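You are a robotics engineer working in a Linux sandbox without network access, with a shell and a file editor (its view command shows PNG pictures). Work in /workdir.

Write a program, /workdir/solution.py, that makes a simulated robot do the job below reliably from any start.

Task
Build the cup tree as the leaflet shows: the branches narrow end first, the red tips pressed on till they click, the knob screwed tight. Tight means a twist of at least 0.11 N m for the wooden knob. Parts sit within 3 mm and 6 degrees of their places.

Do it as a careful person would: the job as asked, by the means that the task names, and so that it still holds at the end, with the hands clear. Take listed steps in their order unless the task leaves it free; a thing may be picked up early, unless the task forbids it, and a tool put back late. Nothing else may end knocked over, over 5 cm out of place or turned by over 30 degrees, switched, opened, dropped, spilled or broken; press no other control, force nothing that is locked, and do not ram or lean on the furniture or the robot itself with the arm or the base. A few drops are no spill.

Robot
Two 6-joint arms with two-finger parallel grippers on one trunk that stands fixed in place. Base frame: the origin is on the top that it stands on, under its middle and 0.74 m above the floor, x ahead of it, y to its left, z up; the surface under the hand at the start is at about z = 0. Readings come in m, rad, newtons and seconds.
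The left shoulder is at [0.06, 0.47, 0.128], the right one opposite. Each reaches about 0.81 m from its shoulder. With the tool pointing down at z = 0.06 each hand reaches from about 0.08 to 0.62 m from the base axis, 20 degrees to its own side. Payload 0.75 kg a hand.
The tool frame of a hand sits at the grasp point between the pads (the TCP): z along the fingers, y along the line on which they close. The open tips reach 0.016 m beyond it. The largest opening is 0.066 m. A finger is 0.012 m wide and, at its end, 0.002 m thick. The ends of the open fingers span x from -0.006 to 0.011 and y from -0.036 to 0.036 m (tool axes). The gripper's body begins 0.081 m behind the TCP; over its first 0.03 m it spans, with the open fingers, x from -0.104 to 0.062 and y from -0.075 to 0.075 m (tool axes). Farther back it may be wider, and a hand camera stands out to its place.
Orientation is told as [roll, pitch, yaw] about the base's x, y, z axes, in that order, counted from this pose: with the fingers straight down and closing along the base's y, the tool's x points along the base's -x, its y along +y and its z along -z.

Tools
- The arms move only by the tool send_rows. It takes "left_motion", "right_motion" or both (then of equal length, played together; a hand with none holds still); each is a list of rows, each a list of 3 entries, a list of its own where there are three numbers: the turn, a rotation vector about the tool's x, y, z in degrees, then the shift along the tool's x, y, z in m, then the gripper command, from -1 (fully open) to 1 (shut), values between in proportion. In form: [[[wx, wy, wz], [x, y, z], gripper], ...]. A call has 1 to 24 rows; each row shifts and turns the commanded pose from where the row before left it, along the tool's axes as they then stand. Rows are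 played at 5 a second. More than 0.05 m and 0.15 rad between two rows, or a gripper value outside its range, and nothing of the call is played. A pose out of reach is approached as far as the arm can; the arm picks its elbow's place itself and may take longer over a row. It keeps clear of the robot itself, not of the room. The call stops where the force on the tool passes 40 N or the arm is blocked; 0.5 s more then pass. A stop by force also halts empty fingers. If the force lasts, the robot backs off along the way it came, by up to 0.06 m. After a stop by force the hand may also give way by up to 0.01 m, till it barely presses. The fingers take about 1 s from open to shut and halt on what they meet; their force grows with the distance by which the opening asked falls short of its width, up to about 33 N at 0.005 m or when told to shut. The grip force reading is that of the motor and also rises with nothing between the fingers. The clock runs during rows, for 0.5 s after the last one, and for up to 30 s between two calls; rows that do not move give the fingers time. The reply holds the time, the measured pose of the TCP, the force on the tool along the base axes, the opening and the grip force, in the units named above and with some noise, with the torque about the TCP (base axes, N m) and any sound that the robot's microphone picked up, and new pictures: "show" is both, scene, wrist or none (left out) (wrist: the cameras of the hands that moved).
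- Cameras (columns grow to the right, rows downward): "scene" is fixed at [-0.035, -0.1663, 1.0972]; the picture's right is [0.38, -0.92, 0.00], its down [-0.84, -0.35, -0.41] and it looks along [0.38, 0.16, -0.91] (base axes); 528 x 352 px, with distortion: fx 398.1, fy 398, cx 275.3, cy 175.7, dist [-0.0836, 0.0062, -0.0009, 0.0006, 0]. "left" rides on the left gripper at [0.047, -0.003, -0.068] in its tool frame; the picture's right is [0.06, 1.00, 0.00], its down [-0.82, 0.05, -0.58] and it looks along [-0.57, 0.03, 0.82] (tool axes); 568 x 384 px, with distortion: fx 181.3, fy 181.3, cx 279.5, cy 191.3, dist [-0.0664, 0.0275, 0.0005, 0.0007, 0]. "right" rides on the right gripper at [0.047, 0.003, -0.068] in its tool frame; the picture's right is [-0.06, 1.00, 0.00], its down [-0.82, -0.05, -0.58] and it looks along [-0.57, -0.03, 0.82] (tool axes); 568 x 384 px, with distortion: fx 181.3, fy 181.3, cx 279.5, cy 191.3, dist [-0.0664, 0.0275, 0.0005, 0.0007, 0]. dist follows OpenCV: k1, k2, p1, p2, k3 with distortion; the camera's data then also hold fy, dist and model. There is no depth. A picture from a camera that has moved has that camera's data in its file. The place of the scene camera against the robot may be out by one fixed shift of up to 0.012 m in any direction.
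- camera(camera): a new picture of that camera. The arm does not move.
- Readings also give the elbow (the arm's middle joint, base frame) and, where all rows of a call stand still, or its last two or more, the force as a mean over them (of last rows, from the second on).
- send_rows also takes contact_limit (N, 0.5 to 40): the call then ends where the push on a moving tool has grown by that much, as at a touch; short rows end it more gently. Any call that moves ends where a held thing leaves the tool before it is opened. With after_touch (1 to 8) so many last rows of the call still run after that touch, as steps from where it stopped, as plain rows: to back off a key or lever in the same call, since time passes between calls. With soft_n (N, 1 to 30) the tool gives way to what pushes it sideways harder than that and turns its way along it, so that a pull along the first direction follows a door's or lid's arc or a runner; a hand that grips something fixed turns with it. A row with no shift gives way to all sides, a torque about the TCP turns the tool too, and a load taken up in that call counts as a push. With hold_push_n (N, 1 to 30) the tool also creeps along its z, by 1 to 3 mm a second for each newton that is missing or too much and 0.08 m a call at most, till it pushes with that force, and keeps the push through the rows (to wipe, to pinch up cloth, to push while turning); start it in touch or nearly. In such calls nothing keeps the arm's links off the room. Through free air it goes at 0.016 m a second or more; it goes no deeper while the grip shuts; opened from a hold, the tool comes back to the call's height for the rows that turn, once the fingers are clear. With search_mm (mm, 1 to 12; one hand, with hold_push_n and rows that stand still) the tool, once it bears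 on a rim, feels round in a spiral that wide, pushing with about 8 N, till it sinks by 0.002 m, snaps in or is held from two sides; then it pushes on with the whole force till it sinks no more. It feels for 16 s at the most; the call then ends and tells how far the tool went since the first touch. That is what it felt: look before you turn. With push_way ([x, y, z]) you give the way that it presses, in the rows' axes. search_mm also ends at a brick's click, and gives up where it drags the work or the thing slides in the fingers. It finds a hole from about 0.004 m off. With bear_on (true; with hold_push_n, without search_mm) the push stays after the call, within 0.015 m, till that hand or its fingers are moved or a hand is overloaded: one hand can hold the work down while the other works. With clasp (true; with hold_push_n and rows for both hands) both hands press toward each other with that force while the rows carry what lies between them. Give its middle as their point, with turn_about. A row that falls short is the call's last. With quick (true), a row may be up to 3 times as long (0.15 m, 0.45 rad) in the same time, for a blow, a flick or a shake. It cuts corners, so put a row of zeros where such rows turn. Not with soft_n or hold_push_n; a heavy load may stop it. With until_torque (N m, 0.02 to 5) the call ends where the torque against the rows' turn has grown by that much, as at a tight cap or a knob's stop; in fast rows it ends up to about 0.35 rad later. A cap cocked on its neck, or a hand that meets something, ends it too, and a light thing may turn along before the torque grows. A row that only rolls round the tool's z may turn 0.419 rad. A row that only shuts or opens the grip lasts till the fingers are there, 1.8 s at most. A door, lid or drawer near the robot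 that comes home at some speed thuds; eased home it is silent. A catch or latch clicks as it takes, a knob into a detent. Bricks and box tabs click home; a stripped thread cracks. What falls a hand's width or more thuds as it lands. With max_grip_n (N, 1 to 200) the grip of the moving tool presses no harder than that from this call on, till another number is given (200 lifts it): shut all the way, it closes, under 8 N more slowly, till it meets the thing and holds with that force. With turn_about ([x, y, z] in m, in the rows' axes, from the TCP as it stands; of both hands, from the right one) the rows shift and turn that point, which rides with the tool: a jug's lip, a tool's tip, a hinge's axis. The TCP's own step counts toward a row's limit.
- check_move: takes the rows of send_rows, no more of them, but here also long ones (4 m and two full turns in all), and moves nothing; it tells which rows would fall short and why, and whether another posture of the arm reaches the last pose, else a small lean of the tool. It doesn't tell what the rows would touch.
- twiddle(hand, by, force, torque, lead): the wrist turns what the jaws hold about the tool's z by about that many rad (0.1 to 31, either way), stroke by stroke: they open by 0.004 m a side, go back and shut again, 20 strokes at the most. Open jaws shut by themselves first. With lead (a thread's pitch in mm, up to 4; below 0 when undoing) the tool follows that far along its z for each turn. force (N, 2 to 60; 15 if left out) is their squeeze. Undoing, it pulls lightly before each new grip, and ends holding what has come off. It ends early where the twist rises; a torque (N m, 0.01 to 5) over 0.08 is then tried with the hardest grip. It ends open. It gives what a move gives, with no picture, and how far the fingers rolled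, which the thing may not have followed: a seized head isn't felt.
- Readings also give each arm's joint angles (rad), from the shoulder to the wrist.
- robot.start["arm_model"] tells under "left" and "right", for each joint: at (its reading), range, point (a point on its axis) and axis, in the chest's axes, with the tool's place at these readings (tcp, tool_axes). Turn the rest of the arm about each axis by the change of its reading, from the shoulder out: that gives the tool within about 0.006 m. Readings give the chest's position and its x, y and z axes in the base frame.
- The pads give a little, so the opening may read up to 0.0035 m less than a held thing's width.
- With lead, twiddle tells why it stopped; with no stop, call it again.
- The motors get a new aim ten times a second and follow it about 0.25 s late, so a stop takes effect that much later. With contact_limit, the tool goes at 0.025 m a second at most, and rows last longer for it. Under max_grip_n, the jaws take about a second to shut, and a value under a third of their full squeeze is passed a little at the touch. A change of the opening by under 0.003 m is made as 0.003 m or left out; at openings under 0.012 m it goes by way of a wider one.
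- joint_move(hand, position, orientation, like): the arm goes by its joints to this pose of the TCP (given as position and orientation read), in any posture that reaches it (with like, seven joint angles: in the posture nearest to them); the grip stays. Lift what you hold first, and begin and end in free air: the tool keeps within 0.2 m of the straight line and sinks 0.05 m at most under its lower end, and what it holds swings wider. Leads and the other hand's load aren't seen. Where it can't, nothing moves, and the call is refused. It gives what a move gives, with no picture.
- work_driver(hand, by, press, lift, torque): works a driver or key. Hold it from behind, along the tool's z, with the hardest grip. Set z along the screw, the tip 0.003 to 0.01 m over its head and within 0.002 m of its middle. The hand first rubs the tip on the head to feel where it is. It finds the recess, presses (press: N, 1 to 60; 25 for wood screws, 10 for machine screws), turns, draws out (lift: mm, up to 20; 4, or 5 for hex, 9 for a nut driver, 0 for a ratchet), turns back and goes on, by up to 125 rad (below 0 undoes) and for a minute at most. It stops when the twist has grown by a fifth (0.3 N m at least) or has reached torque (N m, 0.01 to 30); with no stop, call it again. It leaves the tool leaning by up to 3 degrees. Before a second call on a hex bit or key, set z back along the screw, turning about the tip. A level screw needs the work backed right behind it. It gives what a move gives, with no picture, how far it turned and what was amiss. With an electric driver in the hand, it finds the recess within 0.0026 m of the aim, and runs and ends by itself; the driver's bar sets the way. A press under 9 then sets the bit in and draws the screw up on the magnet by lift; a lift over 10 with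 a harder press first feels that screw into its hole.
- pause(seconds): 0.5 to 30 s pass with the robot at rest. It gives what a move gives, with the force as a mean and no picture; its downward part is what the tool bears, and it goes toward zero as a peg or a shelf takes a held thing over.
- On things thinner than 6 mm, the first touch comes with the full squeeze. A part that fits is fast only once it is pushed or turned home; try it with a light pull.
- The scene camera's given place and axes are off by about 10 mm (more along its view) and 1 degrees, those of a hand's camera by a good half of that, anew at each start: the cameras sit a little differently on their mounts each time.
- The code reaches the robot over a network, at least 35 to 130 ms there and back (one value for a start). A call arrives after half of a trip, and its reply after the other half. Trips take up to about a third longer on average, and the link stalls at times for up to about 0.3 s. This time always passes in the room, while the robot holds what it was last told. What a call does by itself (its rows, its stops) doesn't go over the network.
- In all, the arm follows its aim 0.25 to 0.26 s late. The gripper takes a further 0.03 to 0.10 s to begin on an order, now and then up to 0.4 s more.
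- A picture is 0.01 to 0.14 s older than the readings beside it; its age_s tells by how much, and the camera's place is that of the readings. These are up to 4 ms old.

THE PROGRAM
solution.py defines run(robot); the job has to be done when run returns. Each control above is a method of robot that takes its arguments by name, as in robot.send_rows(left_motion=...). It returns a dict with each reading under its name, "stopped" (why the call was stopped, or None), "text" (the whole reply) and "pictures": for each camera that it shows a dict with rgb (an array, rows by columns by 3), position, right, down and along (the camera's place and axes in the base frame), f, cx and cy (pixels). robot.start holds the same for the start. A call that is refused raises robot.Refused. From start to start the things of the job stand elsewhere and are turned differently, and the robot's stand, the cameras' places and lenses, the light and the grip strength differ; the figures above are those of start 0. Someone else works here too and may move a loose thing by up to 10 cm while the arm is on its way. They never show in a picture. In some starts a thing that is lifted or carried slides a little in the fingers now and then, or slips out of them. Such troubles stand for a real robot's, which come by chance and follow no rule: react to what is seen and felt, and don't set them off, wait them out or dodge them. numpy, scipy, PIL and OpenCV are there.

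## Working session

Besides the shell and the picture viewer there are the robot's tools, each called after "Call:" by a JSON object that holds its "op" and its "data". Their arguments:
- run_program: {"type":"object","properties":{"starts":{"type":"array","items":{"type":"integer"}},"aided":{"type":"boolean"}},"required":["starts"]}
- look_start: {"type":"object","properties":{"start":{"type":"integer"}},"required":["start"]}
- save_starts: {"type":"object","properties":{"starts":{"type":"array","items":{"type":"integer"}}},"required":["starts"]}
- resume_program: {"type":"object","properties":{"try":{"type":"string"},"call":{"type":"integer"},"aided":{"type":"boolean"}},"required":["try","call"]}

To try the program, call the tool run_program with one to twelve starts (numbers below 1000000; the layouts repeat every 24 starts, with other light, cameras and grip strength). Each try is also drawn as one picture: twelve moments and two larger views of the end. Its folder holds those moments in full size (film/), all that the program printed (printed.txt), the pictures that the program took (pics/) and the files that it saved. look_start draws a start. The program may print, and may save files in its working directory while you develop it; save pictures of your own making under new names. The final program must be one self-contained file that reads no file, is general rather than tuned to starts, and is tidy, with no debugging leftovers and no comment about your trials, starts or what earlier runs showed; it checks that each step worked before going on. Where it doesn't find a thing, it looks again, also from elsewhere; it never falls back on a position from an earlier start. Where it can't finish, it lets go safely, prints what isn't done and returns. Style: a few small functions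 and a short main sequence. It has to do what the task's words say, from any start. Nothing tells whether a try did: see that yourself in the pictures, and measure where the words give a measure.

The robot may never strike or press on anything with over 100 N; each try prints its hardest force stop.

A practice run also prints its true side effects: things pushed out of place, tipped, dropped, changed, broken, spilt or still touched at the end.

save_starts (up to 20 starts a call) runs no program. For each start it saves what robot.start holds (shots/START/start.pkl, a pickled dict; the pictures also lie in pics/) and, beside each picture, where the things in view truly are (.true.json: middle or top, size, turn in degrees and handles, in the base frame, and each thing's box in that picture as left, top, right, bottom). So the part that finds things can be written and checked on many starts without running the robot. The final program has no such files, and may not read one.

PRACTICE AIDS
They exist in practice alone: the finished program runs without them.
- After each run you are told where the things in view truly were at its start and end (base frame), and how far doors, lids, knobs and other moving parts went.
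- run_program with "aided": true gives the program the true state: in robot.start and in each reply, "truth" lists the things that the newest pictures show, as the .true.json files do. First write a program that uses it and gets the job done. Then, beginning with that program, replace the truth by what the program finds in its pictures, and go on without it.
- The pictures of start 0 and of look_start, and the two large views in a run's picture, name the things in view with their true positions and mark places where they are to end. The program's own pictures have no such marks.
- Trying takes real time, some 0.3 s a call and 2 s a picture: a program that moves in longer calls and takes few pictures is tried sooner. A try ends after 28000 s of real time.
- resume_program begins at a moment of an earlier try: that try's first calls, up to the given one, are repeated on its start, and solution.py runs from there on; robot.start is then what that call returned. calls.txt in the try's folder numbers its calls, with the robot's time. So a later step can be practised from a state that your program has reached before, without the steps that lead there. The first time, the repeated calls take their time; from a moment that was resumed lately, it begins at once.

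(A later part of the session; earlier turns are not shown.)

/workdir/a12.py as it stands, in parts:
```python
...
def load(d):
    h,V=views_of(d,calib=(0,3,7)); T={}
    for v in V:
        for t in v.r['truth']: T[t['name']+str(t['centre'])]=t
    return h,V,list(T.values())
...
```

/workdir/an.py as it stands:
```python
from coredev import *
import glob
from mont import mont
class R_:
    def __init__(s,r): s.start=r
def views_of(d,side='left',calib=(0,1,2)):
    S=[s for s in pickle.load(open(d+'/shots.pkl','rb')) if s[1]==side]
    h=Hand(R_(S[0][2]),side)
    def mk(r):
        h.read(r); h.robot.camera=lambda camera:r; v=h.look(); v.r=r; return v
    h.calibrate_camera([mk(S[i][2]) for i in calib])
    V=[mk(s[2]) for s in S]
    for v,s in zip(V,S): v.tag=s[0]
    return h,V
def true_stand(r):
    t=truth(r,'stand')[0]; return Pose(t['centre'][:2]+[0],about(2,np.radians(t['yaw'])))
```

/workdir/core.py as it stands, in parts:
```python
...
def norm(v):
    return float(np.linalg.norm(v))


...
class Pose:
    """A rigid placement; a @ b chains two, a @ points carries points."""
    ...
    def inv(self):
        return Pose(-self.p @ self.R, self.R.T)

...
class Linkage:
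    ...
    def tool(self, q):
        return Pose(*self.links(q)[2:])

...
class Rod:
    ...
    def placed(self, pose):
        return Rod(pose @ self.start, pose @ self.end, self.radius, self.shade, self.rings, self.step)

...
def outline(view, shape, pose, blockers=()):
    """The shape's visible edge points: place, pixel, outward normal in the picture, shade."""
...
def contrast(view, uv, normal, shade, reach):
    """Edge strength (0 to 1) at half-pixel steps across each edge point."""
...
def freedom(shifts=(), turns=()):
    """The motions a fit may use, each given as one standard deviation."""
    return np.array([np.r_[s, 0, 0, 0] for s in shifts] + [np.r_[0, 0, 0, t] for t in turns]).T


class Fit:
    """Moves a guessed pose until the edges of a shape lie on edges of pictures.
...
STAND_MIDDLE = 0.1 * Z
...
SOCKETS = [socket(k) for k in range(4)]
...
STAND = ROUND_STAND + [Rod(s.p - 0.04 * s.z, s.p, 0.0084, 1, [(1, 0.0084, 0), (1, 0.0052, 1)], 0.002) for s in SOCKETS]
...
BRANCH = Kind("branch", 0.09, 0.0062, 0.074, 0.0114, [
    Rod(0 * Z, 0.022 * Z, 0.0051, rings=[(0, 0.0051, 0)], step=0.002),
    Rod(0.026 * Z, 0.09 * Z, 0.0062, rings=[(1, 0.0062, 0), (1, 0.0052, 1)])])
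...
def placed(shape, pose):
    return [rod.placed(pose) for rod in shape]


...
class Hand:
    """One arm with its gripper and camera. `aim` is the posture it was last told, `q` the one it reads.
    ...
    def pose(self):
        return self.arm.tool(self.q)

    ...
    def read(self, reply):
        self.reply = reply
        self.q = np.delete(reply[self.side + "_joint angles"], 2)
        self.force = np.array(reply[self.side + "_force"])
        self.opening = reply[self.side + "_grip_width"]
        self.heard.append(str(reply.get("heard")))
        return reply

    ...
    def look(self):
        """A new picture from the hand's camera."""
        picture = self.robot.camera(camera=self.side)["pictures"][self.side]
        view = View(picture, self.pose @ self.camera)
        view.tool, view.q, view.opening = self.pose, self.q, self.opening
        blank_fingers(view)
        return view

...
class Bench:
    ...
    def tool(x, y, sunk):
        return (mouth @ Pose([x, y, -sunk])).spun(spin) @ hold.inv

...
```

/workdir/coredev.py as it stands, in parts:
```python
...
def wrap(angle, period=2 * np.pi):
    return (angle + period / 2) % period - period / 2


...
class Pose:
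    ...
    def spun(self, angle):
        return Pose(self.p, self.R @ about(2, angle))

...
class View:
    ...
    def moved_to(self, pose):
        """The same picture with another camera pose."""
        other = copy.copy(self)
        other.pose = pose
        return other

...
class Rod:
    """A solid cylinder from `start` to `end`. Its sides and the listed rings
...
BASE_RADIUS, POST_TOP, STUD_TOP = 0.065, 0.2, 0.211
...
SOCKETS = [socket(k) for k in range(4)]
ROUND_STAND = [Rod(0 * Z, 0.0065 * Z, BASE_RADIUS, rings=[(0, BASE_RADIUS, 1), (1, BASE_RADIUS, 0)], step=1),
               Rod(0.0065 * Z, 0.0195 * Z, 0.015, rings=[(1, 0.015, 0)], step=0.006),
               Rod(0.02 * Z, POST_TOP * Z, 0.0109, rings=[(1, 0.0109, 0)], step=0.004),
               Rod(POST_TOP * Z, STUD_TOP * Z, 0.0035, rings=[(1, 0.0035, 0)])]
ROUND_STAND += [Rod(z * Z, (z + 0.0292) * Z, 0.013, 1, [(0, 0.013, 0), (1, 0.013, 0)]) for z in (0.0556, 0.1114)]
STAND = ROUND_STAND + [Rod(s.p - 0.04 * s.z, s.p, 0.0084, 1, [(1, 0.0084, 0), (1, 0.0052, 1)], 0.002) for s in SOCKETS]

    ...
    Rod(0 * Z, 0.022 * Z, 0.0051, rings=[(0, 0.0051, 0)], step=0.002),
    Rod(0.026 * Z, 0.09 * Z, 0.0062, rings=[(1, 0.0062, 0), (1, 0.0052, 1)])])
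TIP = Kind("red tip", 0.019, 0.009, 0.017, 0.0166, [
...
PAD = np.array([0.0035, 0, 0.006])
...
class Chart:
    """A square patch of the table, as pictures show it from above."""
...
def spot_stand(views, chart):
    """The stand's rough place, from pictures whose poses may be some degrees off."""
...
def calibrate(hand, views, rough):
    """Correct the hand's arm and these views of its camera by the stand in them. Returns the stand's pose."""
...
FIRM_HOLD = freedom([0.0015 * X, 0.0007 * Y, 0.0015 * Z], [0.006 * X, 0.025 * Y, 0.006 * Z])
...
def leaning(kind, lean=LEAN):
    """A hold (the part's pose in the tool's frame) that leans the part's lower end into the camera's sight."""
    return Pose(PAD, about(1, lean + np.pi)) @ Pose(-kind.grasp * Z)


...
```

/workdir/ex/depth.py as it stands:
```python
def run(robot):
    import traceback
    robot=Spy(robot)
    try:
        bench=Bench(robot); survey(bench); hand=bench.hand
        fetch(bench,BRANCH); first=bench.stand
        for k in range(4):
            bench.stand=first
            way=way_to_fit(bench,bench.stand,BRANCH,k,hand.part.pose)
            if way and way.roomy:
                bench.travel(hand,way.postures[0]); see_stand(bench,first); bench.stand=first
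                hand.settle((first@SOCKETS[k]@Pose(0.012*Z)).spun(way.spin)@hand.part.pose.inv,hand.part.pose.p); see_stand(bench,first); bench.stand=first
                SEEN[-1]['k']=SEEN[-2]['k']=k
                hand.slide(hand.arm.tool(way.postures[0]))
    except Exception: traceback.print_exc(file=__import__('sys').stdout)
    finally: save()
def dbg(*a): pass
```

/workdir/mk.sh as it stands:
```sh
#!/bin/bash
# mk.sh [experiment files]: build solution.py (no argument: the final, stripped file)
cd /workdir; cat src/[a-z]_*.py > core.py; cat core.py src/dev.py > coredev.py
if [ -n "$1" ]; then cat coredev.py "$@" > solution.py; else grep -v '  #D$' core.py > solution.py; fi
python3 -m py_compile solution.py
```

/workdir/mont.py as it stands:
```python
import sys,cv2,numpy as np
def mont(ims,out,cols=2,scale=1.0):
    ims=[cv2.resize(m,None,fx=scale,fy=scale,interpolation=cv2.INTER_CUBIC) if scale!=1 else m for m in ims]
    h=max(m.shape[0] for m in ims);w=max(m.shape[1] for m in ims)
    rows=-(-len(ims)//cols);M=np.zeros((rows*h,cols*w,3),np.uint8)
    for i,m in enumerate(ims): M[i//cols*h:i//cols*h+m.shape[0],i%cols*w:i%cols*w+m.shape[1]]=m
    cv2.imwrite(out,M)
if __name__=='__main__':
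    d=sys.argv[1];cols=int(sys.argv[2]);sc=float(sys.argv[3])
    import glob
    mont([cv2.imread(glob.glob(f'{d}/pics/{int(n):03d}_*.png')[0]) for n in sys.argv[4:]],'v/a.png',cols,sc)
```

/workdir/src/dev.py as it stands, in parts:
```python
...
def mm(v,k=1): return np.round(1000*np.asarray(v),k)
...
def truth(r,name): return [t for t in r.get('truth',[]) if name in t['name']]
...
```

Call:
{"op": "run_program", "data": {"starts": [0,1,2,4,6,8], "aided": true}}

```text
start 0: the program ran to its end; ended at 84 s after 59 calls; force stops 0; side effects: mt arm2 is still touched; picture: runs/025_start0/film.png
truly, at the start (base frame, m): cup tree stand middle [0.225, 0.172, 0.106], turned 104.0 degrees; steel branch middle [0.273, 0.353, 0.051], turned -75.0 degrees; steel branch middle [0.317, 0.364, 0.051], turned -75.0 degrees; steel branch middle [0.362, 0.376, 0.051], turned -75.0 degrees; steel branch middle [0.406, 0.387, 0.051], turned -75.0 degrees; red tip cap middle [0.368, 0.09, 0.01], turned -108.0 degrees; red tip cap middle [0.308, 0.031, 0.01], turned 145.0 degrees; red tip cap middle [0.056, 0.196, 0.01], turned -175.0 degrees; red tip cap middle [0.048, 0.132, 0.01], turned -134.0 degrees; wooden knob middle [0.386, 0.262, 0.018], turned 137.0 degrees; wooden branch holder middle [0.34, 0.37, 0.012], turned 15.0 degrees; white rack base middle [0.275, -0.5, 0.02], turned -90.0 degrees; leaflet middle [0.584, 0.253, 0.133], turned -90.0 degrees; leaflet middle [0.579, -0.5, 0.133], turned -90.0 degrees; long bright tube middle [0.272, -0.23, 0.022], turned -90.0 degrees; teal locking strip middle [0.382, -0.265, 0.007], turned 0.0 degrees
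truly, at the end (base frame, m): cup tree stand middle [0.225, 0.172, 0.106], turned 104.0 degrees; steel branch middle [0.27, 0.353, 0.051], turned -75.0 degrees; steel branch middle [0.314, 0.365, 0.051], turned -75.0 degrees; steel branch middle [0.305, 0.192, 0.209], turned -53.0 degrees; steel branch middle [0.403, 0.389, 0.051], turned -75.0 degrees; red tip cap middle [0.368, 0.09, 0.01], turned -108.0 degrees; red tip cap middle [0.308, 0.031, 0.01], turned 145.0 degrees; red tip cap middle [0.056, 0.196, 0.01], turned -175.0 degrees; red tip cap middle [0.048, 0.132, 0.01], turned -134.0 degrees; wooden knob middle [0.386, 0.262, 0.018], turned 137.0 degrees; wooden branch holder middle [0.336, 0.371, 0.012], turned 15.0 degrees; leaflet middle [0.584, 0.253, 0.133], turned -90.0 degrees; white rack base middle [0.275, -0.5, 0.02], turned -90.0 degrees; leaflet middle [0.579, -0.5, 0.133], turned -90.0 degrees; long bright tube middle [0.272, -0.23, 0.022], turned -90.0 degrees; teal locking strip middle [0.382, -0.265, 0.007], turned 0.0 degrees

start 1: the program ran to its end; ended at 64 s after 50 calls; force stops 0; side effects: mt arm0 is still touched; picture: runs/025_start1/film.png
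truly, at the start (base frame, m): cup tree stand middle [0.164, 0.134, 0.106], turned 180.0 degrees; steel branch middle [0.308, 0.263, 0.051], turned -56.0 degrees; steel branch middle [0.347, 0.289, 0.051], turned -56.0 degrees; steel branch middle [0.385, 0.315, 0.051], turned -56.0 degrees; steel branch middle [0.423, 0.34, 0.051], turned -56.0 degrees; red tip cap middle [0.33, -0.01, 0.01], turned -56.0 degrees; red tip cap middle [0.257, 0.07, 0.01], turned 79.0 degrees; red tip cap middle [0.436, 0.173, 0.01], turned -134.0 degrees; red tip cap middle [0.231, -0.072, 0.01], turned -169.0 degrees; wooden knob middle [0.396, -0.104, 0.018], turned 3.0 degrees; white rack base middle [0.325, -0.55, 0.02], turned -90.0 degrees; wooden branch holder middle [0.366, 0.302, 0.012], turned 34.0 degrees; long bright tube middle [0.291, -0.28, 0.022], turned -90.0 degrees; long bright tube middle [0.322, -0.28, 0.022], turned -90.0 degrees; long bright tube middle [0.26, -0.28, 0.022], turned -90.0 degrees; long bright tube middle [0.229, -0.28, 0.022], turned -90.0 degrees
truly, at the end (base frame, m): cup tree stand middle [0.164, 0.134, 0.106], turned 180.0 degrees; steel branch middle [0.163, 0.219, 0.204], turned 42.0 degrees; steel branch middle [0.345, 0.291, 0.051], turned -57.0 degrees; steel branch middle [0.384, 0.316, 0.051], turned -57.0 degrees; steel branch middle [0.422, 0.341, 0.051], turned -57.0 degrees; red tip cap middle [0.33, -0.01, 0.01], turned -56.0 degrees; red tip cap middle [0.257, 0.07, 0.01], turned 79.0 degrees; red tip cap middle [0.436, 0.173, 0.01], turned -134.0 degrees; red tip cap middle [0.231, -0.072, 0.01], turned -169.0 degrees; wooden knob middle [0.396, -0.104, 0.018], turned 3.0 degrees; wooden branch holder middle [0.364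, 0.303, 0.012], turned 33.0 degrees; white rack base middle [0.325, -0.55, 0.02], turned -90.0 degrees; long bright tube middle [0.291, -0.28, 0.022], turned -90.0 degrees; long bright tube middle [0.322, -0.28, 0.022], turned -90.0 degrees; long bright tube middle [0.26, -0.28, 0.022], turned -90.0 degrees; long bright tube middle [0.229, -0.28, 0.022], turned -90.0 degrees

start 2: the program ran to its end; ended at 80 s after 57 calls; force stops 0; side effects: mt arm0 is still touched; picture: runs/025_start2/film.png
truly, at the start (base frame, m): cup tree stand middle [0.335, 0.124, 0.106], turned -5.0 degrees; steel branch middle [0.345, 0.338, 0.051], turned -76.0 degrees; steel branch middle [0.39, 0.349, 0.051], turned -76.0 degrees; steel branch middle [0.435, 0.36, 0.051], turned -76.0 degrees; steel branch middle [0.479, 0.371, 0.051], turned -76.0 degrees; red tip cap middle [0.203, 0.226, 0.01], turned 169.0 degrees; red tip cap middle [0.332, -0.039, 0.01], turned -72.0 degrees; red tip cap middle [0.235, 0.164, 0.01], turned -87.0 degrees; red tip cap middle [0.146, 0.078, 0.01], turned 138.0 degrees; wooden knob middle [0.408, -0.009, 0.018], turned -123.0 degrees; wooden branch holder middle [0.412, 0.354, 0.012], turned 14.0 degrees; white rack base middle [0.325, -0.5, 0.02], turned -90.0 degrees; long bright tube middle [0.291, -0.23, 0.022], turned -90.0 degrees; long bright tube middle [0.322, -0.23, 0.022], turned -90.0 degrees; long bright tube middle [0.26, -0.23, 0.022], turned -90.0 degrees; long bright tube middle [0.229, -0.23, 0.022], turned -90.0 degrees
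truly, at the end (base frame, m): cup tree stand middle [0.335, 0.124, 0.106], turned -5.0 degrees; steel branch middle [0.254, 0.136, 0.146], turned 115.0 degrees; steel branch middle [0.387, 0.349, 0.051], turned -77.0 degrees; steel branch middle [0.432, 0.36, 0.051], turned -77.0 degrees; steel branch middle [0.476, 0.371, 0.051], turned -77.0 degrees; red tip cap middle [0.203, 0.226, 0.01], turned 169.0 degrees; red tip cap middle [0.332, -0.039, 0.01], turned -72.0 degrees; red tip cap middle [0.235, 0.164, 0.01], turned -87.0 degrees; red tip cap middle [0.146, 0.078, 0.01], turned 138.0 degrees; wooden knob middle [0.408, -0.009, 0.018], turned -123.0 degrees; white rack base middle [0.325, -0.5, 0.02], turned -90.0 degrees; wooden branch holder middle [0.409, 0.355, 0.012], turned 13.0 degrees; long bright tube middle [0.291, -0.23, 0.022], turned -90.0 degrees; long bright tube middle [0.322, -0.23, 0.022], turned -90.0 degrees; long bright tube middle [0.26, -0.23, 0.022], turned -90.0 degrees; long bright tube middle [0.229, -0.23, 0.022], turned -90.0 degrees

start 4: the program ran to its end; ended at 69 s after 53 calls; force stops 0; side effects: mt arm2 is still touched; picture: runs/025_start4/film.png
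truly, at the start (base frame, m): cup tree stand middle [0.287, 0.107, 0.106], turned 111.0 degrees; steel branch middle [0.207, 0.268, 0.051], turned -90.0 degrees; steel branch middle [0.253, 0.267, 0.051], turned -90.0 degrees; steel branch middle [0.299, 0.267, 0.051], turned -90.0 degrees; steel branch middle [0.345, 0.267, 0.051], turned -90.0 degrees; red tip cap middle [0.099, 0.096, 0.01], turned 88.0 degrees; red tip cap middle [0.422, 0.153, 0.01], turned -92.0 degrees; red tip cap middle [0.198, -0.028, 0.01], turned 170.0 degrees; red tip cap middle [0.331, -0.065, 0.01], turned 110.0 degrees; wooden knob middle [0.421, 0.07, 0.018], turned -167.0 degrees; wooden branch holder middle [0.276, 0.267, 0.012], turned 0.0 degrees; white rack base middle [0.275, -0.55, 0.02], turned -90.0 degrees; leaflet middle [0.566, 0.122, 0.133], turned -87.0 degrees; long bright tube middle [0.272, -0.28, 0.022], turned -90.0 degrees; black side rail middle [0.33, -0.29, 0.017], turned 0.0 degrees; long bright tube middle [0.241, -0.28, 0.022], turned -90.0 degrees
truly, at the end (base frame, m): cup tree stand middle [0.287, 0.107, 0.106], turned 111.0 degrees; steel branch middle [0.204, 0.269, 0.051], turned -90.0 degrees; steel branch middle [0.25, 0.269, 0.051], turned -90.0 degrees; steel branch middle [0.364, 0.138, 0.211], turned -55.0 degrees; steel branch middle [0.342, 0.269, 0.051], turned -90.0 degrees; red tip cap middle [0.099, 0.096, 0.01], turned 88.0 degrees; red tip cap middle [0.422, 0.153, 0.01], turned -92.0 degrees; red tip cap middle [0.198, -0.028, 0.01], turned 170.0 degrees; red tip cap middle [0.331, -0.065, 0.01], turned 110.0 degrees; wooden knob middle [0.421, 0.07, 0.018], turned -167.0 degrees; leaflet middle [0.566, 0.122, 0.133], turned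 -87.0 degrees; wooden branch holder middle [0.273, 0.269, 0.012], turned 0.0 degrees; white rack base middle [0.275, -0.55, 0.02], turned -90.0 degrees; long bright tube middle [0.272, -0.28, 0.022], turned -90.0 degrees; black side rail middle [0.33, -0.29, 0.017], turned 0.0 degrees; long bright tube middle [0.241, -0.28, 0.022], turned -90.0 degrees

start 6: the program ran to its end; ended at 85 s after 59 calls; force stops 0; side effects: mt arm1 is still touched; picture: runs/025_start6/film.png
truly, at the start (base frame, m): cup tree stand middle [0.289, 0.037, 0.106], turned -94.0 degrees; steel branch middle [0.267, 0.289, 0.051], turned -91.0 degrees; steel branch middle [0.313, 0.289, 0.051], turned -91.0 degrees; steel branch middle [0.359, 0.288, 0.051], turned -91.0 degrees; steel branch middle [0.405, 0.288, 0.051], turned -91.0 degrees; red tip cap middle [0.347, 0.182, 0.01], turned 136.0 degrees; red tip cap middle [0.299, -0.104, 0.01], turned -26.0 degrees; red tip cap middle [0.398, 0.184, 0.01], turned -77.0 degrees; red tip cap middle [0.428, 0.08, 0.01], turned -123.0 degrees; wooden knob middle [0.476, -0.025, 0.018], turned 41.0 degrees; wooden branch holder middle [0.336, 0.289, 0.012], turned -1.0 degrees; long bright tube middle [0.322, -0.28, 0.022], turned -90.0 degrees; long bright tube middle [0.291, -0.28, 0.022], turned -90.0 degrees; long bright tube middle [0.26, -0.28, 0.022], turned -90.0 degrees; black side rail middle [0.38, -0.29, 0.017], turned 0.0 degrees; long bright tube middle [0.229, -0.28, 0.022], turned -90.0 degrees
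truly, at the end (base frame, m): cup tree stand middle [0.289, 0.037, 0.106], turned -94.0 degrees; steel branch middle [0.267, 0.291, 0.051], turned -91.0 degrees; steel branch middle [0.207, 0.044, 0.206], turned 71.0 degrees; steel branch middle [0.359, 0.289, 0.051], turned -91.0 degrees; steel branch middle [0.405, 0.288, 0.051], turned -91.0 degrees; red tip cap middle [0.347, 0.182, 0.01], turned 136.0 degrees; red tip cap middle [0.299, -0.104, 0.01], turned -26.0 degrees; red tip cap middle [0.398, 0.184, 0.01], turned -77.0 degrees; red tip cap middle [0.428, 0.08, 0.01], turned -123.0 degrees; wooden knob middle [0.476, -0.025, 0.018], turned 41.0 degrees; white rack base middle [0.325, -0.55, 0.02], turned -90.0 degrees; long bright tube middle [0.291, -0.28, 0.022], turned -90.0 degrees; long bright tube middle [0.322, -0.28, 0.022], turned -90.0 degrees; long bright tube middle [0.26, -0.28, 0.022], turned -90.0 degrees; wooden branch holder middle [0.336, 0.29, 0.012], turned -1.0 degrees; long bright tube middle [0.229, -0.28, 0.022], turned -90.0 degrees

start 8: the program ran to its end; ended at 77 s after 55 calls; force stops 0; side effects: mt arm2 is still touched; picture: runs/025_start8/film.png
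truly, at the start (base frame, m): cup tree stand middle [0.217, 0.146, 0.106], turned 65.0 degrees; steel branch middle [0.169, 0.311, 0.051], turned -82.0 degrees; steel branch middle [0.214, 0.317, 0.051], turned -82.0 degrees; steel branch middle [0.26, 0.324, 0.051], turned -82.0 degrees; steel branch middle [0.305, 0.33, 0.051], turned -82.0 degrees; red tip cap middle [0.382, -0.12, 0.01], turned 6.0 degrees; red tip cap middle [0.354, -0.024, 0.01], turned -163.0 degrees; red tip cap middle [0.492, 0.144, 0.01], turned 111.0 degrees; red tip cap middle [0.377, 0.049, 0.01], turned -28.0 degrees; wooden knob middle [0.35, 0.12, 0.018], turned 83.0 degrees; wooden branch holder middle [0.237, 0.32, 0.012], turned 8.0 degrees; white rack base middle [0.325, -0.55, 0.02], turned -90.0 degrees; long bright tube middle [0.291, -0.28, 0.022], turned -90.0 degrees; long bright tube middle [0.322, -0.28, 0.022], turned -90.0 degrees; long bright tube middle [0.26, -0.28, 0.022], turned -90.0 degrees; long bright tube middle [0.229, -0.28, 0.022], turned -90.0 degrees
truly, at the end (base frame, m): cup tree stand middle [0.217, 0.146, 0.106], turned 65.0 degrees; steel branch middle [0.167, 0.311, 0.051], turned -81.0 degrees; steel branch middle [0.212, 0.318, 0.051], turned -81.0 degrees; steel branch middle [0.183, 0.074, 0.152], turned -166.0 degrees; steel branch middle [0.303, 0.332, 0.051], turned -81.0 degrees; red tip cap middle [0.382, -0.12, 0.01], turned 6.0 degrees; red tip cap middle [0.354, -0.024, 0.01], turned -163.0 degrees; red tip cap middle [0.492, 0.144, 0.01], turned 111.0 degrees; red tip cap middle [0.377, 0.049, 0.01], turned -28.0 degrees; wooden knob middle [0.35, 0.12, 0.018], turned 83.0 degrees; wooden branch holder middle [0.235, 0.322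, 0.012], turned 9.0 degrees; white rack base middle [0.325, -0.55, 0.02], turned -90.0 degrees; long bright tube middle [0.291, -0.28, 0.022], turned -90.0 degrees; long bright tube middle [0.322, -0.28, 0.022], turned -90.0 degrees; long bright tube middle [0.26, -0.28, 0.022], turned -90.0 degrees; long bright tube middle [0.229, -0.28, 0.022], turned -90.0 degrees
```

```bash
cd /workdir && cat > b2.py <<'EOF'
from an import *
def seen_of(d):
    S=pickle.load(open(d+'/shots.pkl','rb')); E=pickle.load(open(d+'/seen.pkl','rb')); out=[]
    for e in E:
        r=S[e['i']][2]; h=Hand(R_(S[0][2]),'left'); h.camera=Pose(*e['camera']); h.arm.offsets=e['offsets']; h.arm.bias=Pose(*e['bias'])
        h.read(r); h.robot.camera=lambda camera:r; v=h.look(); v.r=r; v.e=e; v.h=h
        v.hold=e['part'] and Pose(*e['part'][1:]); v.stand=Pose(*e['stand']); out.append(v)
    return out
if __name__=='__main__':
  res=collections.defaultdict(list)
  for d in sorted(glob.glob('runs/025*')):
    for v in seen_of(d):
        k=v.e['k']; ts=true_stand(v.r)
        b=[t for t in truth(v.r,'steel branch') if t['centre'][2]>0.09]
        if not b: continue
        tc=(ts@SOCKETS[k]).inv@np.array(b[0]['centre'])
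        ec=v.tool@v.hold@(0.045*Z); bl=placed(BRANCH.shape,v.tool@v.hold)
        o=[]
        def ev(name,p): e=(p@SOCKETS[k]).inv@ec-tc; res[name].append(e); o.append(f'{name} {mm(e)}')
        ev('arm',v.stand)
        for name,sz,st in (('z1.5',.0015,.008),('z.3',.0003,.008),('z0t0',.00005,.001)):
            f=Fit([(v,STAND,bl)],v.stand,v.stand@STAND_MIDDLE,freedom([0.003*X,0.003*Y,sz*Z],[st*X,st*Y,0.02*Z])); ev(name,f.pose)
        print(d[-2:],k,*o,'dz',mm(ec[2]-b[0]['centre'][2]))
  for n,e in res.items(): print(n,mm(np.mean(e,0)),mm(np.std(e,0)))
EOF
python3 b2.py
```

```text
t0 0 arm [-2.3 -0.1 -0.3] z1.5 [-1.2 -0.7 -1.4] z.3 [-1.  -0.7 -0.5] z0t0 [-1.7 -0.9 -0.6] dz -1.8
t0 0 arm [-2.3  0.6  0.6] z1.5 [-1.2  0.3 -2. ] z.3 [-0.8  1.4 -0.6] z0t0 [-1.1  1.2 -0.3] dz -1.1
t0 1 arm [-2.1  1.3 -0.7] z1.5 [-0.3  0.9 -1.5] z.3 [-0.3  0.9 -1.5] z0t0 [-1.   0.8 -1.6] dz -2.0
t0 1 arm [-2.2  0.9 -0.6] z1.5 [-1.   0.9 -0.8] z.3 [-1.   0.8 -0.9] z0t0 [-1.6  0.8 -1. ] dz -2.0
t0 3 arm [-1.3 -0.9 -0.6] z1.5 [-2.4 -1.  -2.6] z.3 [-2.1 -0.9 -0.6] z0t0 [-1.7 -0.8 -0.2] dz -1.3
t0 3 arm [-0.8 -0.2 -1. ] z1.5 [-2.  -0.3 -2.2] z.3 [-1.7 -0.3 -0.7] z0t0 [-1.4 -0.2 -0.5] dz -1.3
t1 2 arm [-1.7  0.4 -0.9] z1.5 [-1.3  1.3 -2.4] z.3 [-0.9  0.6 -0.8] z0t0 [-2.   0.9 -0.4] dz -1.8
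t1 2 arm [-1.6  1.  -1.6] z1.5 [-1.6  2.2 -3.8] z.3 [-0.7  1.5 -1.6] z0t0 [-1.7  2.1 -1.4] dz -2.2
t1 3 arm [-0.   1.8 -0.7] z1.5 [-0.2  1.5 -1.4] z.3 [ 0.   1.3 -0.4] z0t0 [-0.5  1.2 -0.1] dz -0.5
t1 3 arm [-0.2  0.3 -1.4] z1.5 [-0.6  0.5 -1.8] z.3 [-0.4  0.4 -1.1] z0t0 [-0.8  0.4 -0.8] dz -1.1
t2 1 arm [ 0.2 -1.3 -0.5] z1.5 [ 0.3  0.2 -2. ] z.3 [ 0.6  0.2 -0.7] z0t0 [ 0.1 -0.1 -0.4] dz -0.2
t2 1 arm [-1.  -1.1 -0.2] z1.5 [-0.  -0.4 -2.1] z.3 [ 0.1 -0.4 -1.2] z0t0 [-0.2 -0.3 -0.9] dz -0.9
t2 2 arm [-1.3 -1.  -0.2] z1.5 [ 0.6  1.6 -0.4] z.3 [ 0.5  1.6 -0.6] z0t0 [-0.3  0.6 -1. ] dz -1.0
t2 2 arm [-0.5 -1.3 -0.3] z1.5 [ 1.1  0.6 -0.4] z.3 [ 1.   0.6 -0.6] z0t0 [ 0.4 -0.6 -1. ] dz -0.6
t4 0 arm [-1.4 -0.2 -1.1] z1.5 [-0.3  0.2 -2.1] z.3 [-0.2  0.2 -1.6] z0t0 [-0.8  0.4 -1.4] dz -1.7
t4 0 arm [-1.4 -1.5 -1.5] z1.5 [-1.  -0.6 -3. ] z.3 [-0.8 -0.7 -1.9] z0t0 [-1.1 -0.1 -1.6] dz -2.1
t4 3 arm [-2.9  0.3 -1.9] z1.5 [-2.8  0.3 -4. ] z.3 [-2.5 -0.1 -2.4] z0t0 [-2.7  0.  -2. ] dz -3.4
t4 3 arm [-2.5  1.3 -1.3] z1.5 [-2.9  0.5 -3. ] z.3 [-2.6  0.2 -1.7] z0t0 [-2.6  0.4 -1.3] dz -2.7
t6 0 arm [-125.4    1.1  121.1] z1.5 [-122.9    2.1  119.8] z.3 [-122.9    2.1  119.8] z0t0 [-124.     1.7  119.9] dz -1.5
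t6 0 arm [-101.4    1.1   99. ] z1.5 [-99.6   2.3  97.1] z.3 [-99.5   2.2  97.8] z0t0 [-99.9   2.2  97.8] dz -0.5
t6 1 arm [-120.     2.7  116.1] z1.5 [-117.4    4.   113.4] z.3 [-117.4    3.8  113.9] z0t0 [-117.7    3.7  114.1] dz -1.2
t6 1 arm [-100.8   -1.1   99. ] z1.5 [-100.1   -0.3   96.7] z.3 [-100.2   -0.8   97.8] z0t0 [-100.2   -0.8   98.4] dz -0.1
t8 0 arm [-2.1  0.5 -1.7] z1.5 [-0.5  0.1 -2.6] z.3 [-0.5  0.2 -2. ] z0t0 [-1.7  0.  -2. ] dz -2.7
t8 0 arm [-1.3  0.  -1.9] z1.5 [-0.7  1.  -3.1] z.3 [-0.4  1.2 -2. ] z0t0 [-1.   1.3 -2. ] dz -2.3
t8 1 arm [-1.2  0.1 -0.8] z1.5 [-1.2  0.8 -2.7] z.3 [-0.7  1.  -1.3] z0t0 [-0.9  1.2 -1. ] dz -1.4
t8 1 arm [-0.9 -0.7 -0.9] z1.5 [-0.5  0.3 -2. ] z.3 [-0.4  0.3 -1.3] z0t0 [-0.6  0.5 -1.1] dz -1.3
t8 2 arm [-2.6 -1.  -1.3] z1.5 [-1.4 -1.9 -3.8] z.3 [-1.2 -1.8 -2.8] z0t0 [-1.4 -1.7 -2.4] dz -2.8
t8 2 arm [-1.9 -0.6 -1.6] z1.5 [-1.3 -1.5 -3.6] z.3 [-1.  -1.3 -2.5] z0t0 [-1.2 -1.7 -2.2] dz -2.5
arm [-17.3   0.1  14.7] [38.9  1.1 38.6]
z1.5 [-16.5   0.5  13.3] [38.4  1.2 38.4]
z.3 [-16.3   0.5  14.2] [38.5  1.2 38.2]
z0t0 [-16.8   0.4  14.4] [38.5  1.2 38.2]
```

```bash
cd /workdir && cat > b3.py <<'EOF'
from b2 import *
def offs(v,shape,only,pose,bl):
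    # mean outward offset (px) of the edges of one rod
    pts,uv,n,sh=outline(v,shape,pose,bl)
    loc=pose.inv@pts
    st=contrast(v,uv,n,sh,4); b,h,a=st[:,:-2],st[:,1:-1],st[:,2:]; peak=(h>=b)&(h>a)
    at=np.arange(-3.5,3.6,.5)+peak*.25*(b-a)/np.minimum(b-2*h+a,-1e-9); w=peak*h**2*np.exp(-.5*(at/1.2)**2); t=w.sum(1); o=(w*at).sum(1)/(t+1e-9); tr=t/(t+.08)
    d=np.linalg.norm(pts-v.pose.p,axis=1)/v.focus[0]
    return loc,o,tr,d
R=collections.defaultdict(list)
for d in sorted(glob.glob('runs/025*')):
    for v in seen_of(d):
        k=v.e['k']; bl=placed(BRANCH.shape,v.tool@v.hold)
        b=[t for t in truth(v.r,'steel branch') if t['centre'][2]>0.09][0]
        dz=(v.tool@v.hold@(0.045*Z))[2]-b['centre'][2]
        g=v.stand+dz*Z
        f=Fit([(v,STAND,bl)],g,g@STAND_MIDDLE,freedom([0.003*X,0.003*Y,0.00005*Z],[.008*X,.008*Y,0.02*Z]))
        loc,o,tr,dd=offs(v,STAND,None,f.pose,bl)
        r=np.hypot(loc[:,0],loc[:,1]); z=loc[:,2]
        def add(n,m):
            if m.any(): R[n].append([(o*tr)[m].sum(),(o*dd*tr)[m].sum(),tr[m].sum(),m.sum()])
        add('base bottom',(r>.06)&(z<.001)); add('base top',(r>.06)&(z>.001)); add('foot',(abs(r-.015)<1e-4)&(z<.02))
        add('post side',(abs(r-.0109)<1e-5)&(z<.1999)); add('post top',(abs(r-.0109)<1e-5)&(z>.1999)); add('stud',abs(r-.0035)<1e-5); add('collar',(abs(r-.013)<1e-5))
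        for j,s in enumerate(SOCKETS):
            l=s.inv@loc; rr=np.hypot(l[:,0],l[:,1]); nm=('own' if j==k else 'oth')+('U' if j%2 else 'L')
            add(nm+' side',(abs(rr-.0084)<1e-5)&(l[:,2]<-1e-4)); add(nm+' rim+x',(abs(rr-.0084)<1e-5)&(abs(l[:,2])<1e-5)&(l[:,0]>0)); add(nm+' rim-x',(abs(rr-.0084)<1e-5)&(abs(l[:,2])<1e-5)&(l[:,0]<0))
            add(nm+' bore+x',(abs(rr-.0052)<1e-5)&(abs(l[:,2])<1e-5)&(l[:,0]>0)); add(nm+' bore-x',(abs(rr-.0052)<1e-5)&(abs(l[:,2])<1e-5)&(l[:,0]<0))
        loc,o,tr,dd=offs(v,BRANCH.shape,None,v.tool@v.hold,())
        r=np.hypot(loc[:,0],loc[:,1]); z=loc[:,2]
        add('B end',z<1e-5); add('B narrow',(z>1e-5)&(z<.023)); add('B wide',(z>.025)&(z<.0899)); add('B top out',(z>.0899)&(r>.006)); add('B top in',(z>.0899)&(r<.006))
for n in sorted(R):
    a=np.array(R[n]); s=a.sum(0); print(f'{n:14s} px {s[0]/s[2]:5.2f} mm {1000*s[1]/s[2]:5.2f} sd {np.std(a[:,0]/(a[:,2]+1e-9)):4.2f} trust {s[2]/s[3]:.2f} n {s[3]/len(a):.0f}')
EOF
python3 b3.py
```

```text
B end          px  0.03 mm  0.03 sd 0.14 trust 0.86 n 9
B narrow       px  0.01 mm  0.01 sd 0.31 trust 0.82 n 22
B top in       px  0.48 mm  0.21 sd 0.14 trust 0.89 n 14
B top out      px -0.76 mm -0.33 sd 0.13 trust 0.87 n 13
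B wide         px  0.23 mm  0.13 sd 0.21 trust 0.74 n 22
base bottom    px  0.20 mm  0.30 sd 0.21 trust 0.76 n 20
base top       px  0.38 mm  0.62 sd 0.17 trust 0.77 n 68
collar         px -0.02 mm -0.02 sd 0.11 trust 0.79 n 70
foot           px  0.07 mm  0.11 sd 0.21 trust 0.79 n 20
othL bore+x    px -0.48 mm -0.60 sd 0.26 trust 0.87 n 8
othL bore-x    px -0.14 mm -0.18 sd 0.33 trust 0.88 n 8
othL rim+x     px -0.45 mm -0.56 sd 0.37 trust 0.76 n 11
othL rim-x     px -0.00 mm -0.00 sd 0.40 trust 0.80 n 11
othL side      px -0.34 mm -0.44 sd 0.28 trust 0.75 n 24
othU bore+x    px -0.79 mm -0.71 sd 0.21 trust 0.56 n 2
othU bore-x    px  0.03 mm  0.14 sd 0.81 trust 0.70 n 4
othU rim+x     px -0.39 mm -0.31 sd 0.83 trust 0.54 n 2
othU rim-x     px  0.49 mm  0.45 sd 0.44 trust 0.70 n 5
othU side      px  0.04 mm  0.04 sd 0.25 trust 0.86 n 11
ownL bore+x    px  0.32 mm  0.29 sd 0.30 trust 0.88 n 8
ownL bore-x    px  0.17 mm  0.16 sd 0.42 trust 0.88 n 5
ownL rim+x     px -0.16 mm -0.14 sd 0.37 trust 0.65 n 12
ownL rim-x     px  0.10 mm  0.10 sd 0.29 trust 0.79 n 6
ownL side      px -0.11 mm -0.11 sd 0.29 trust 0.66 n 30
ownU bore+x    px -0.08 mm -0.07 sd 0.30 trust 0.89 n 8
ownU bore-x    px  0.04 mm  0.03 sd 0.39 trust 0.89 n 5
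ownU rim+x     px -0.02 mm -0.01 sd 0.21 trust 0.67 n 12
ownU rim-x     px  0.33 mm  0.31 sd 0.34 trust 0.68 n 7
ownU side      px  0.09 mm  0.09 sd 0.25 trust 0.67 n 29
post side      px  0.09 mm  0.08 sd 0.21 trust 0.75 n 23
post top       px -0.30 mm -0.23 sd 0.22 trust 0.85 n 15
stud           px  0.38 mm  0.29 sd 0.37 trust 0.80 n 7
```

```bash
cd /workdir && python3 - <<'EOF'
import re
p='src/c_parts.py'; s=open(p).read()
s=s.replace("rings=[(0, BASE_RADIUS, 1), (1, BASE_RADIUS, 0)]","rings=[(0, 0.0653, 1), (1, 0.0657, 0)]")
s=s.replace("Rod(0.02 * Z, POST_TOP * Z, 0.0109, rings=[(1, 0.0109, 0)]","Rod(0.02 * Z, POST_TOP * Z, 0.011, rings=[(1, 0.0107, 0)]")
s=s.replace("Rod(POST_TOP * Z, STUD_TOP * Z, 0.0035, rings=[(1, 0.0035, 0)])","Rod(POST_TOP * Z, STUD_TOP * Z, 0.0037, rings=[(1, 0.0037, 0)])")
s=s.replace("s.p, 0.0084, 1, [(1, 0.0084, 0), (1, 0.0052, 1)]","s.p, 0.0083, 1, [(1, 0.0083, 0), (1, 0.0052, 1)]")
s=s.replace("Rod(0.026 * Z, 0.09 * Z, 0.0062, rings=[(1, 0.0062, 0), (1, 0.0052, 1)])","Rod(0.026 * Z, 0.09 * Z, 0.0063, rings=[(1, 0.0061, 0), (1, 0.0053, 1)])")
open(p,'w').write(s)
EOF
./mk.sh ex/depth.py; cat > b4.py <<'EOF'
from b2 import *
import coredev
coredev.dbg=lambda *a:0
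res=collections.defaultdict(list)
for d in sorted(glob.glob('runs/025*')):
    h,V=views_of(d,calib=(0,2,4)); rough=spot_stand(V[:5],Chart((0.3,0.05),0.45,0.005)); st=calibrate(h,V[:11],rough)
    W=seen_of(d)
    for v in W:
        v.tool=h.arm.tool(v.q); v.pose=v.tool@h.camera
    hold=Fit([(v.moved_to(h.camera),BRANCH.shape,()) for v in W[:3]],leaning(BRANCH),PAD,FIRM_HOLD,(12,5)).pose
    print(d,mm(hold.p),mm(W[0].hold.p),mm(h.camera.p),mm(W[0].h.camera.p))
    for v in W:
        k=v.e['k']; ts=true_stand(v.r); s0=st
        if abs(wrap(ts.yaw-v.stand.yaw))>2: ts=ts.spun(np.pi)
        if abs(wrap(s0.yaw-v.stand.yaw))>2: s0=s0.spun(np.pi)
        b=[t for t in truth(v.r,'steel branch') if t['centre'][2]>0.09]
        tc=(ts@SOCKETS[k]).inv@np.array(b[0]['centre'])
        ec=v.tool@hold@(0.045*Z); bl=placed(BRANCH.shape,v.tool@hold)
        def ev(name,p): e=(p@SOCKETS[k]).inv@ec-tc; res[name].append(e)
        ev('arm',s0); res['dz'].append([ec[2]-b[0]['centre'][2]]*3)
        for name,sz,stt in (('z1.5',.0015,.008),('z.6',.0006,.008),('z.3',.0003,.008),('z.3t4',.0003,.004),('z0t0',.00005,.001)):
            f=Fit([(v,STAND,bl)],s0,s0@STAND_MIDDLE,freedom([0.003*X,0.003*Y,sz*Z],[stt*X,stt*Y,0.02*Z])); ev(name,f.pose)
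for n,e in res.items(): print(n,mm(np.mean(e,0)),mm(np.std(e,0)))
EOF
python3 b4.py
```

```text
runs/025_start0 [27. -0. 75.] [26.9 -0.1 74.9] [ 51.1  -8.  -70.3] [ 51.1  -8.  -70.3]
runs/025_start1 [27.1 -0.3 77.5] [26.9 -0.3 77.1] [ 40.1   2.8 -63. ] [ 40.1   2.8 -63. ]
runs/025_start2 [29.9  0.1 74.6] [29.7  0.1 74.5] [ 45.6  -0.9 -67.8] [ 45.5  -1.  -67.9]
runs/025_start4 [24.5  0.1 76.8] [24.3  0.  76.6] [ 48.1  -1.9 -65.2] [ 48.1  -1.9 -65.2]
runs/025_start6 [28.9 -0.3 75.4] [28.9 -0.7 74.9] [ 42.8  -5.7 -66.7] [ 42.8  -5.6 -66.7]
runs/025_start8 [28.7  0.1 77.1] [28.5  0.  77. ] [ 46.6  -4.7 -74.3] [ 46.5  -4.7 -74.3]
arm [-0.8 -0.1  0.2] [0.9 0.8 0.7]
dz [-0.4 -0.4 -0.4] [0.7 0.7 0.7]
z1.5 [-0.5  0.3 -0.8] [0.9 1.  0.9]
z.6 [-0.5  0.3 -0.3] [0.9 0.9 0.7]
z.3 [-0.4  0.3  0. ] [0.8 0.9 0.6]
z.3t4 [-0.4  0.3  0. ] [0.8 0.9 0.6]
z0t0 [-0.6  0.3  0.1] [0.7 0.8 0.7]
```

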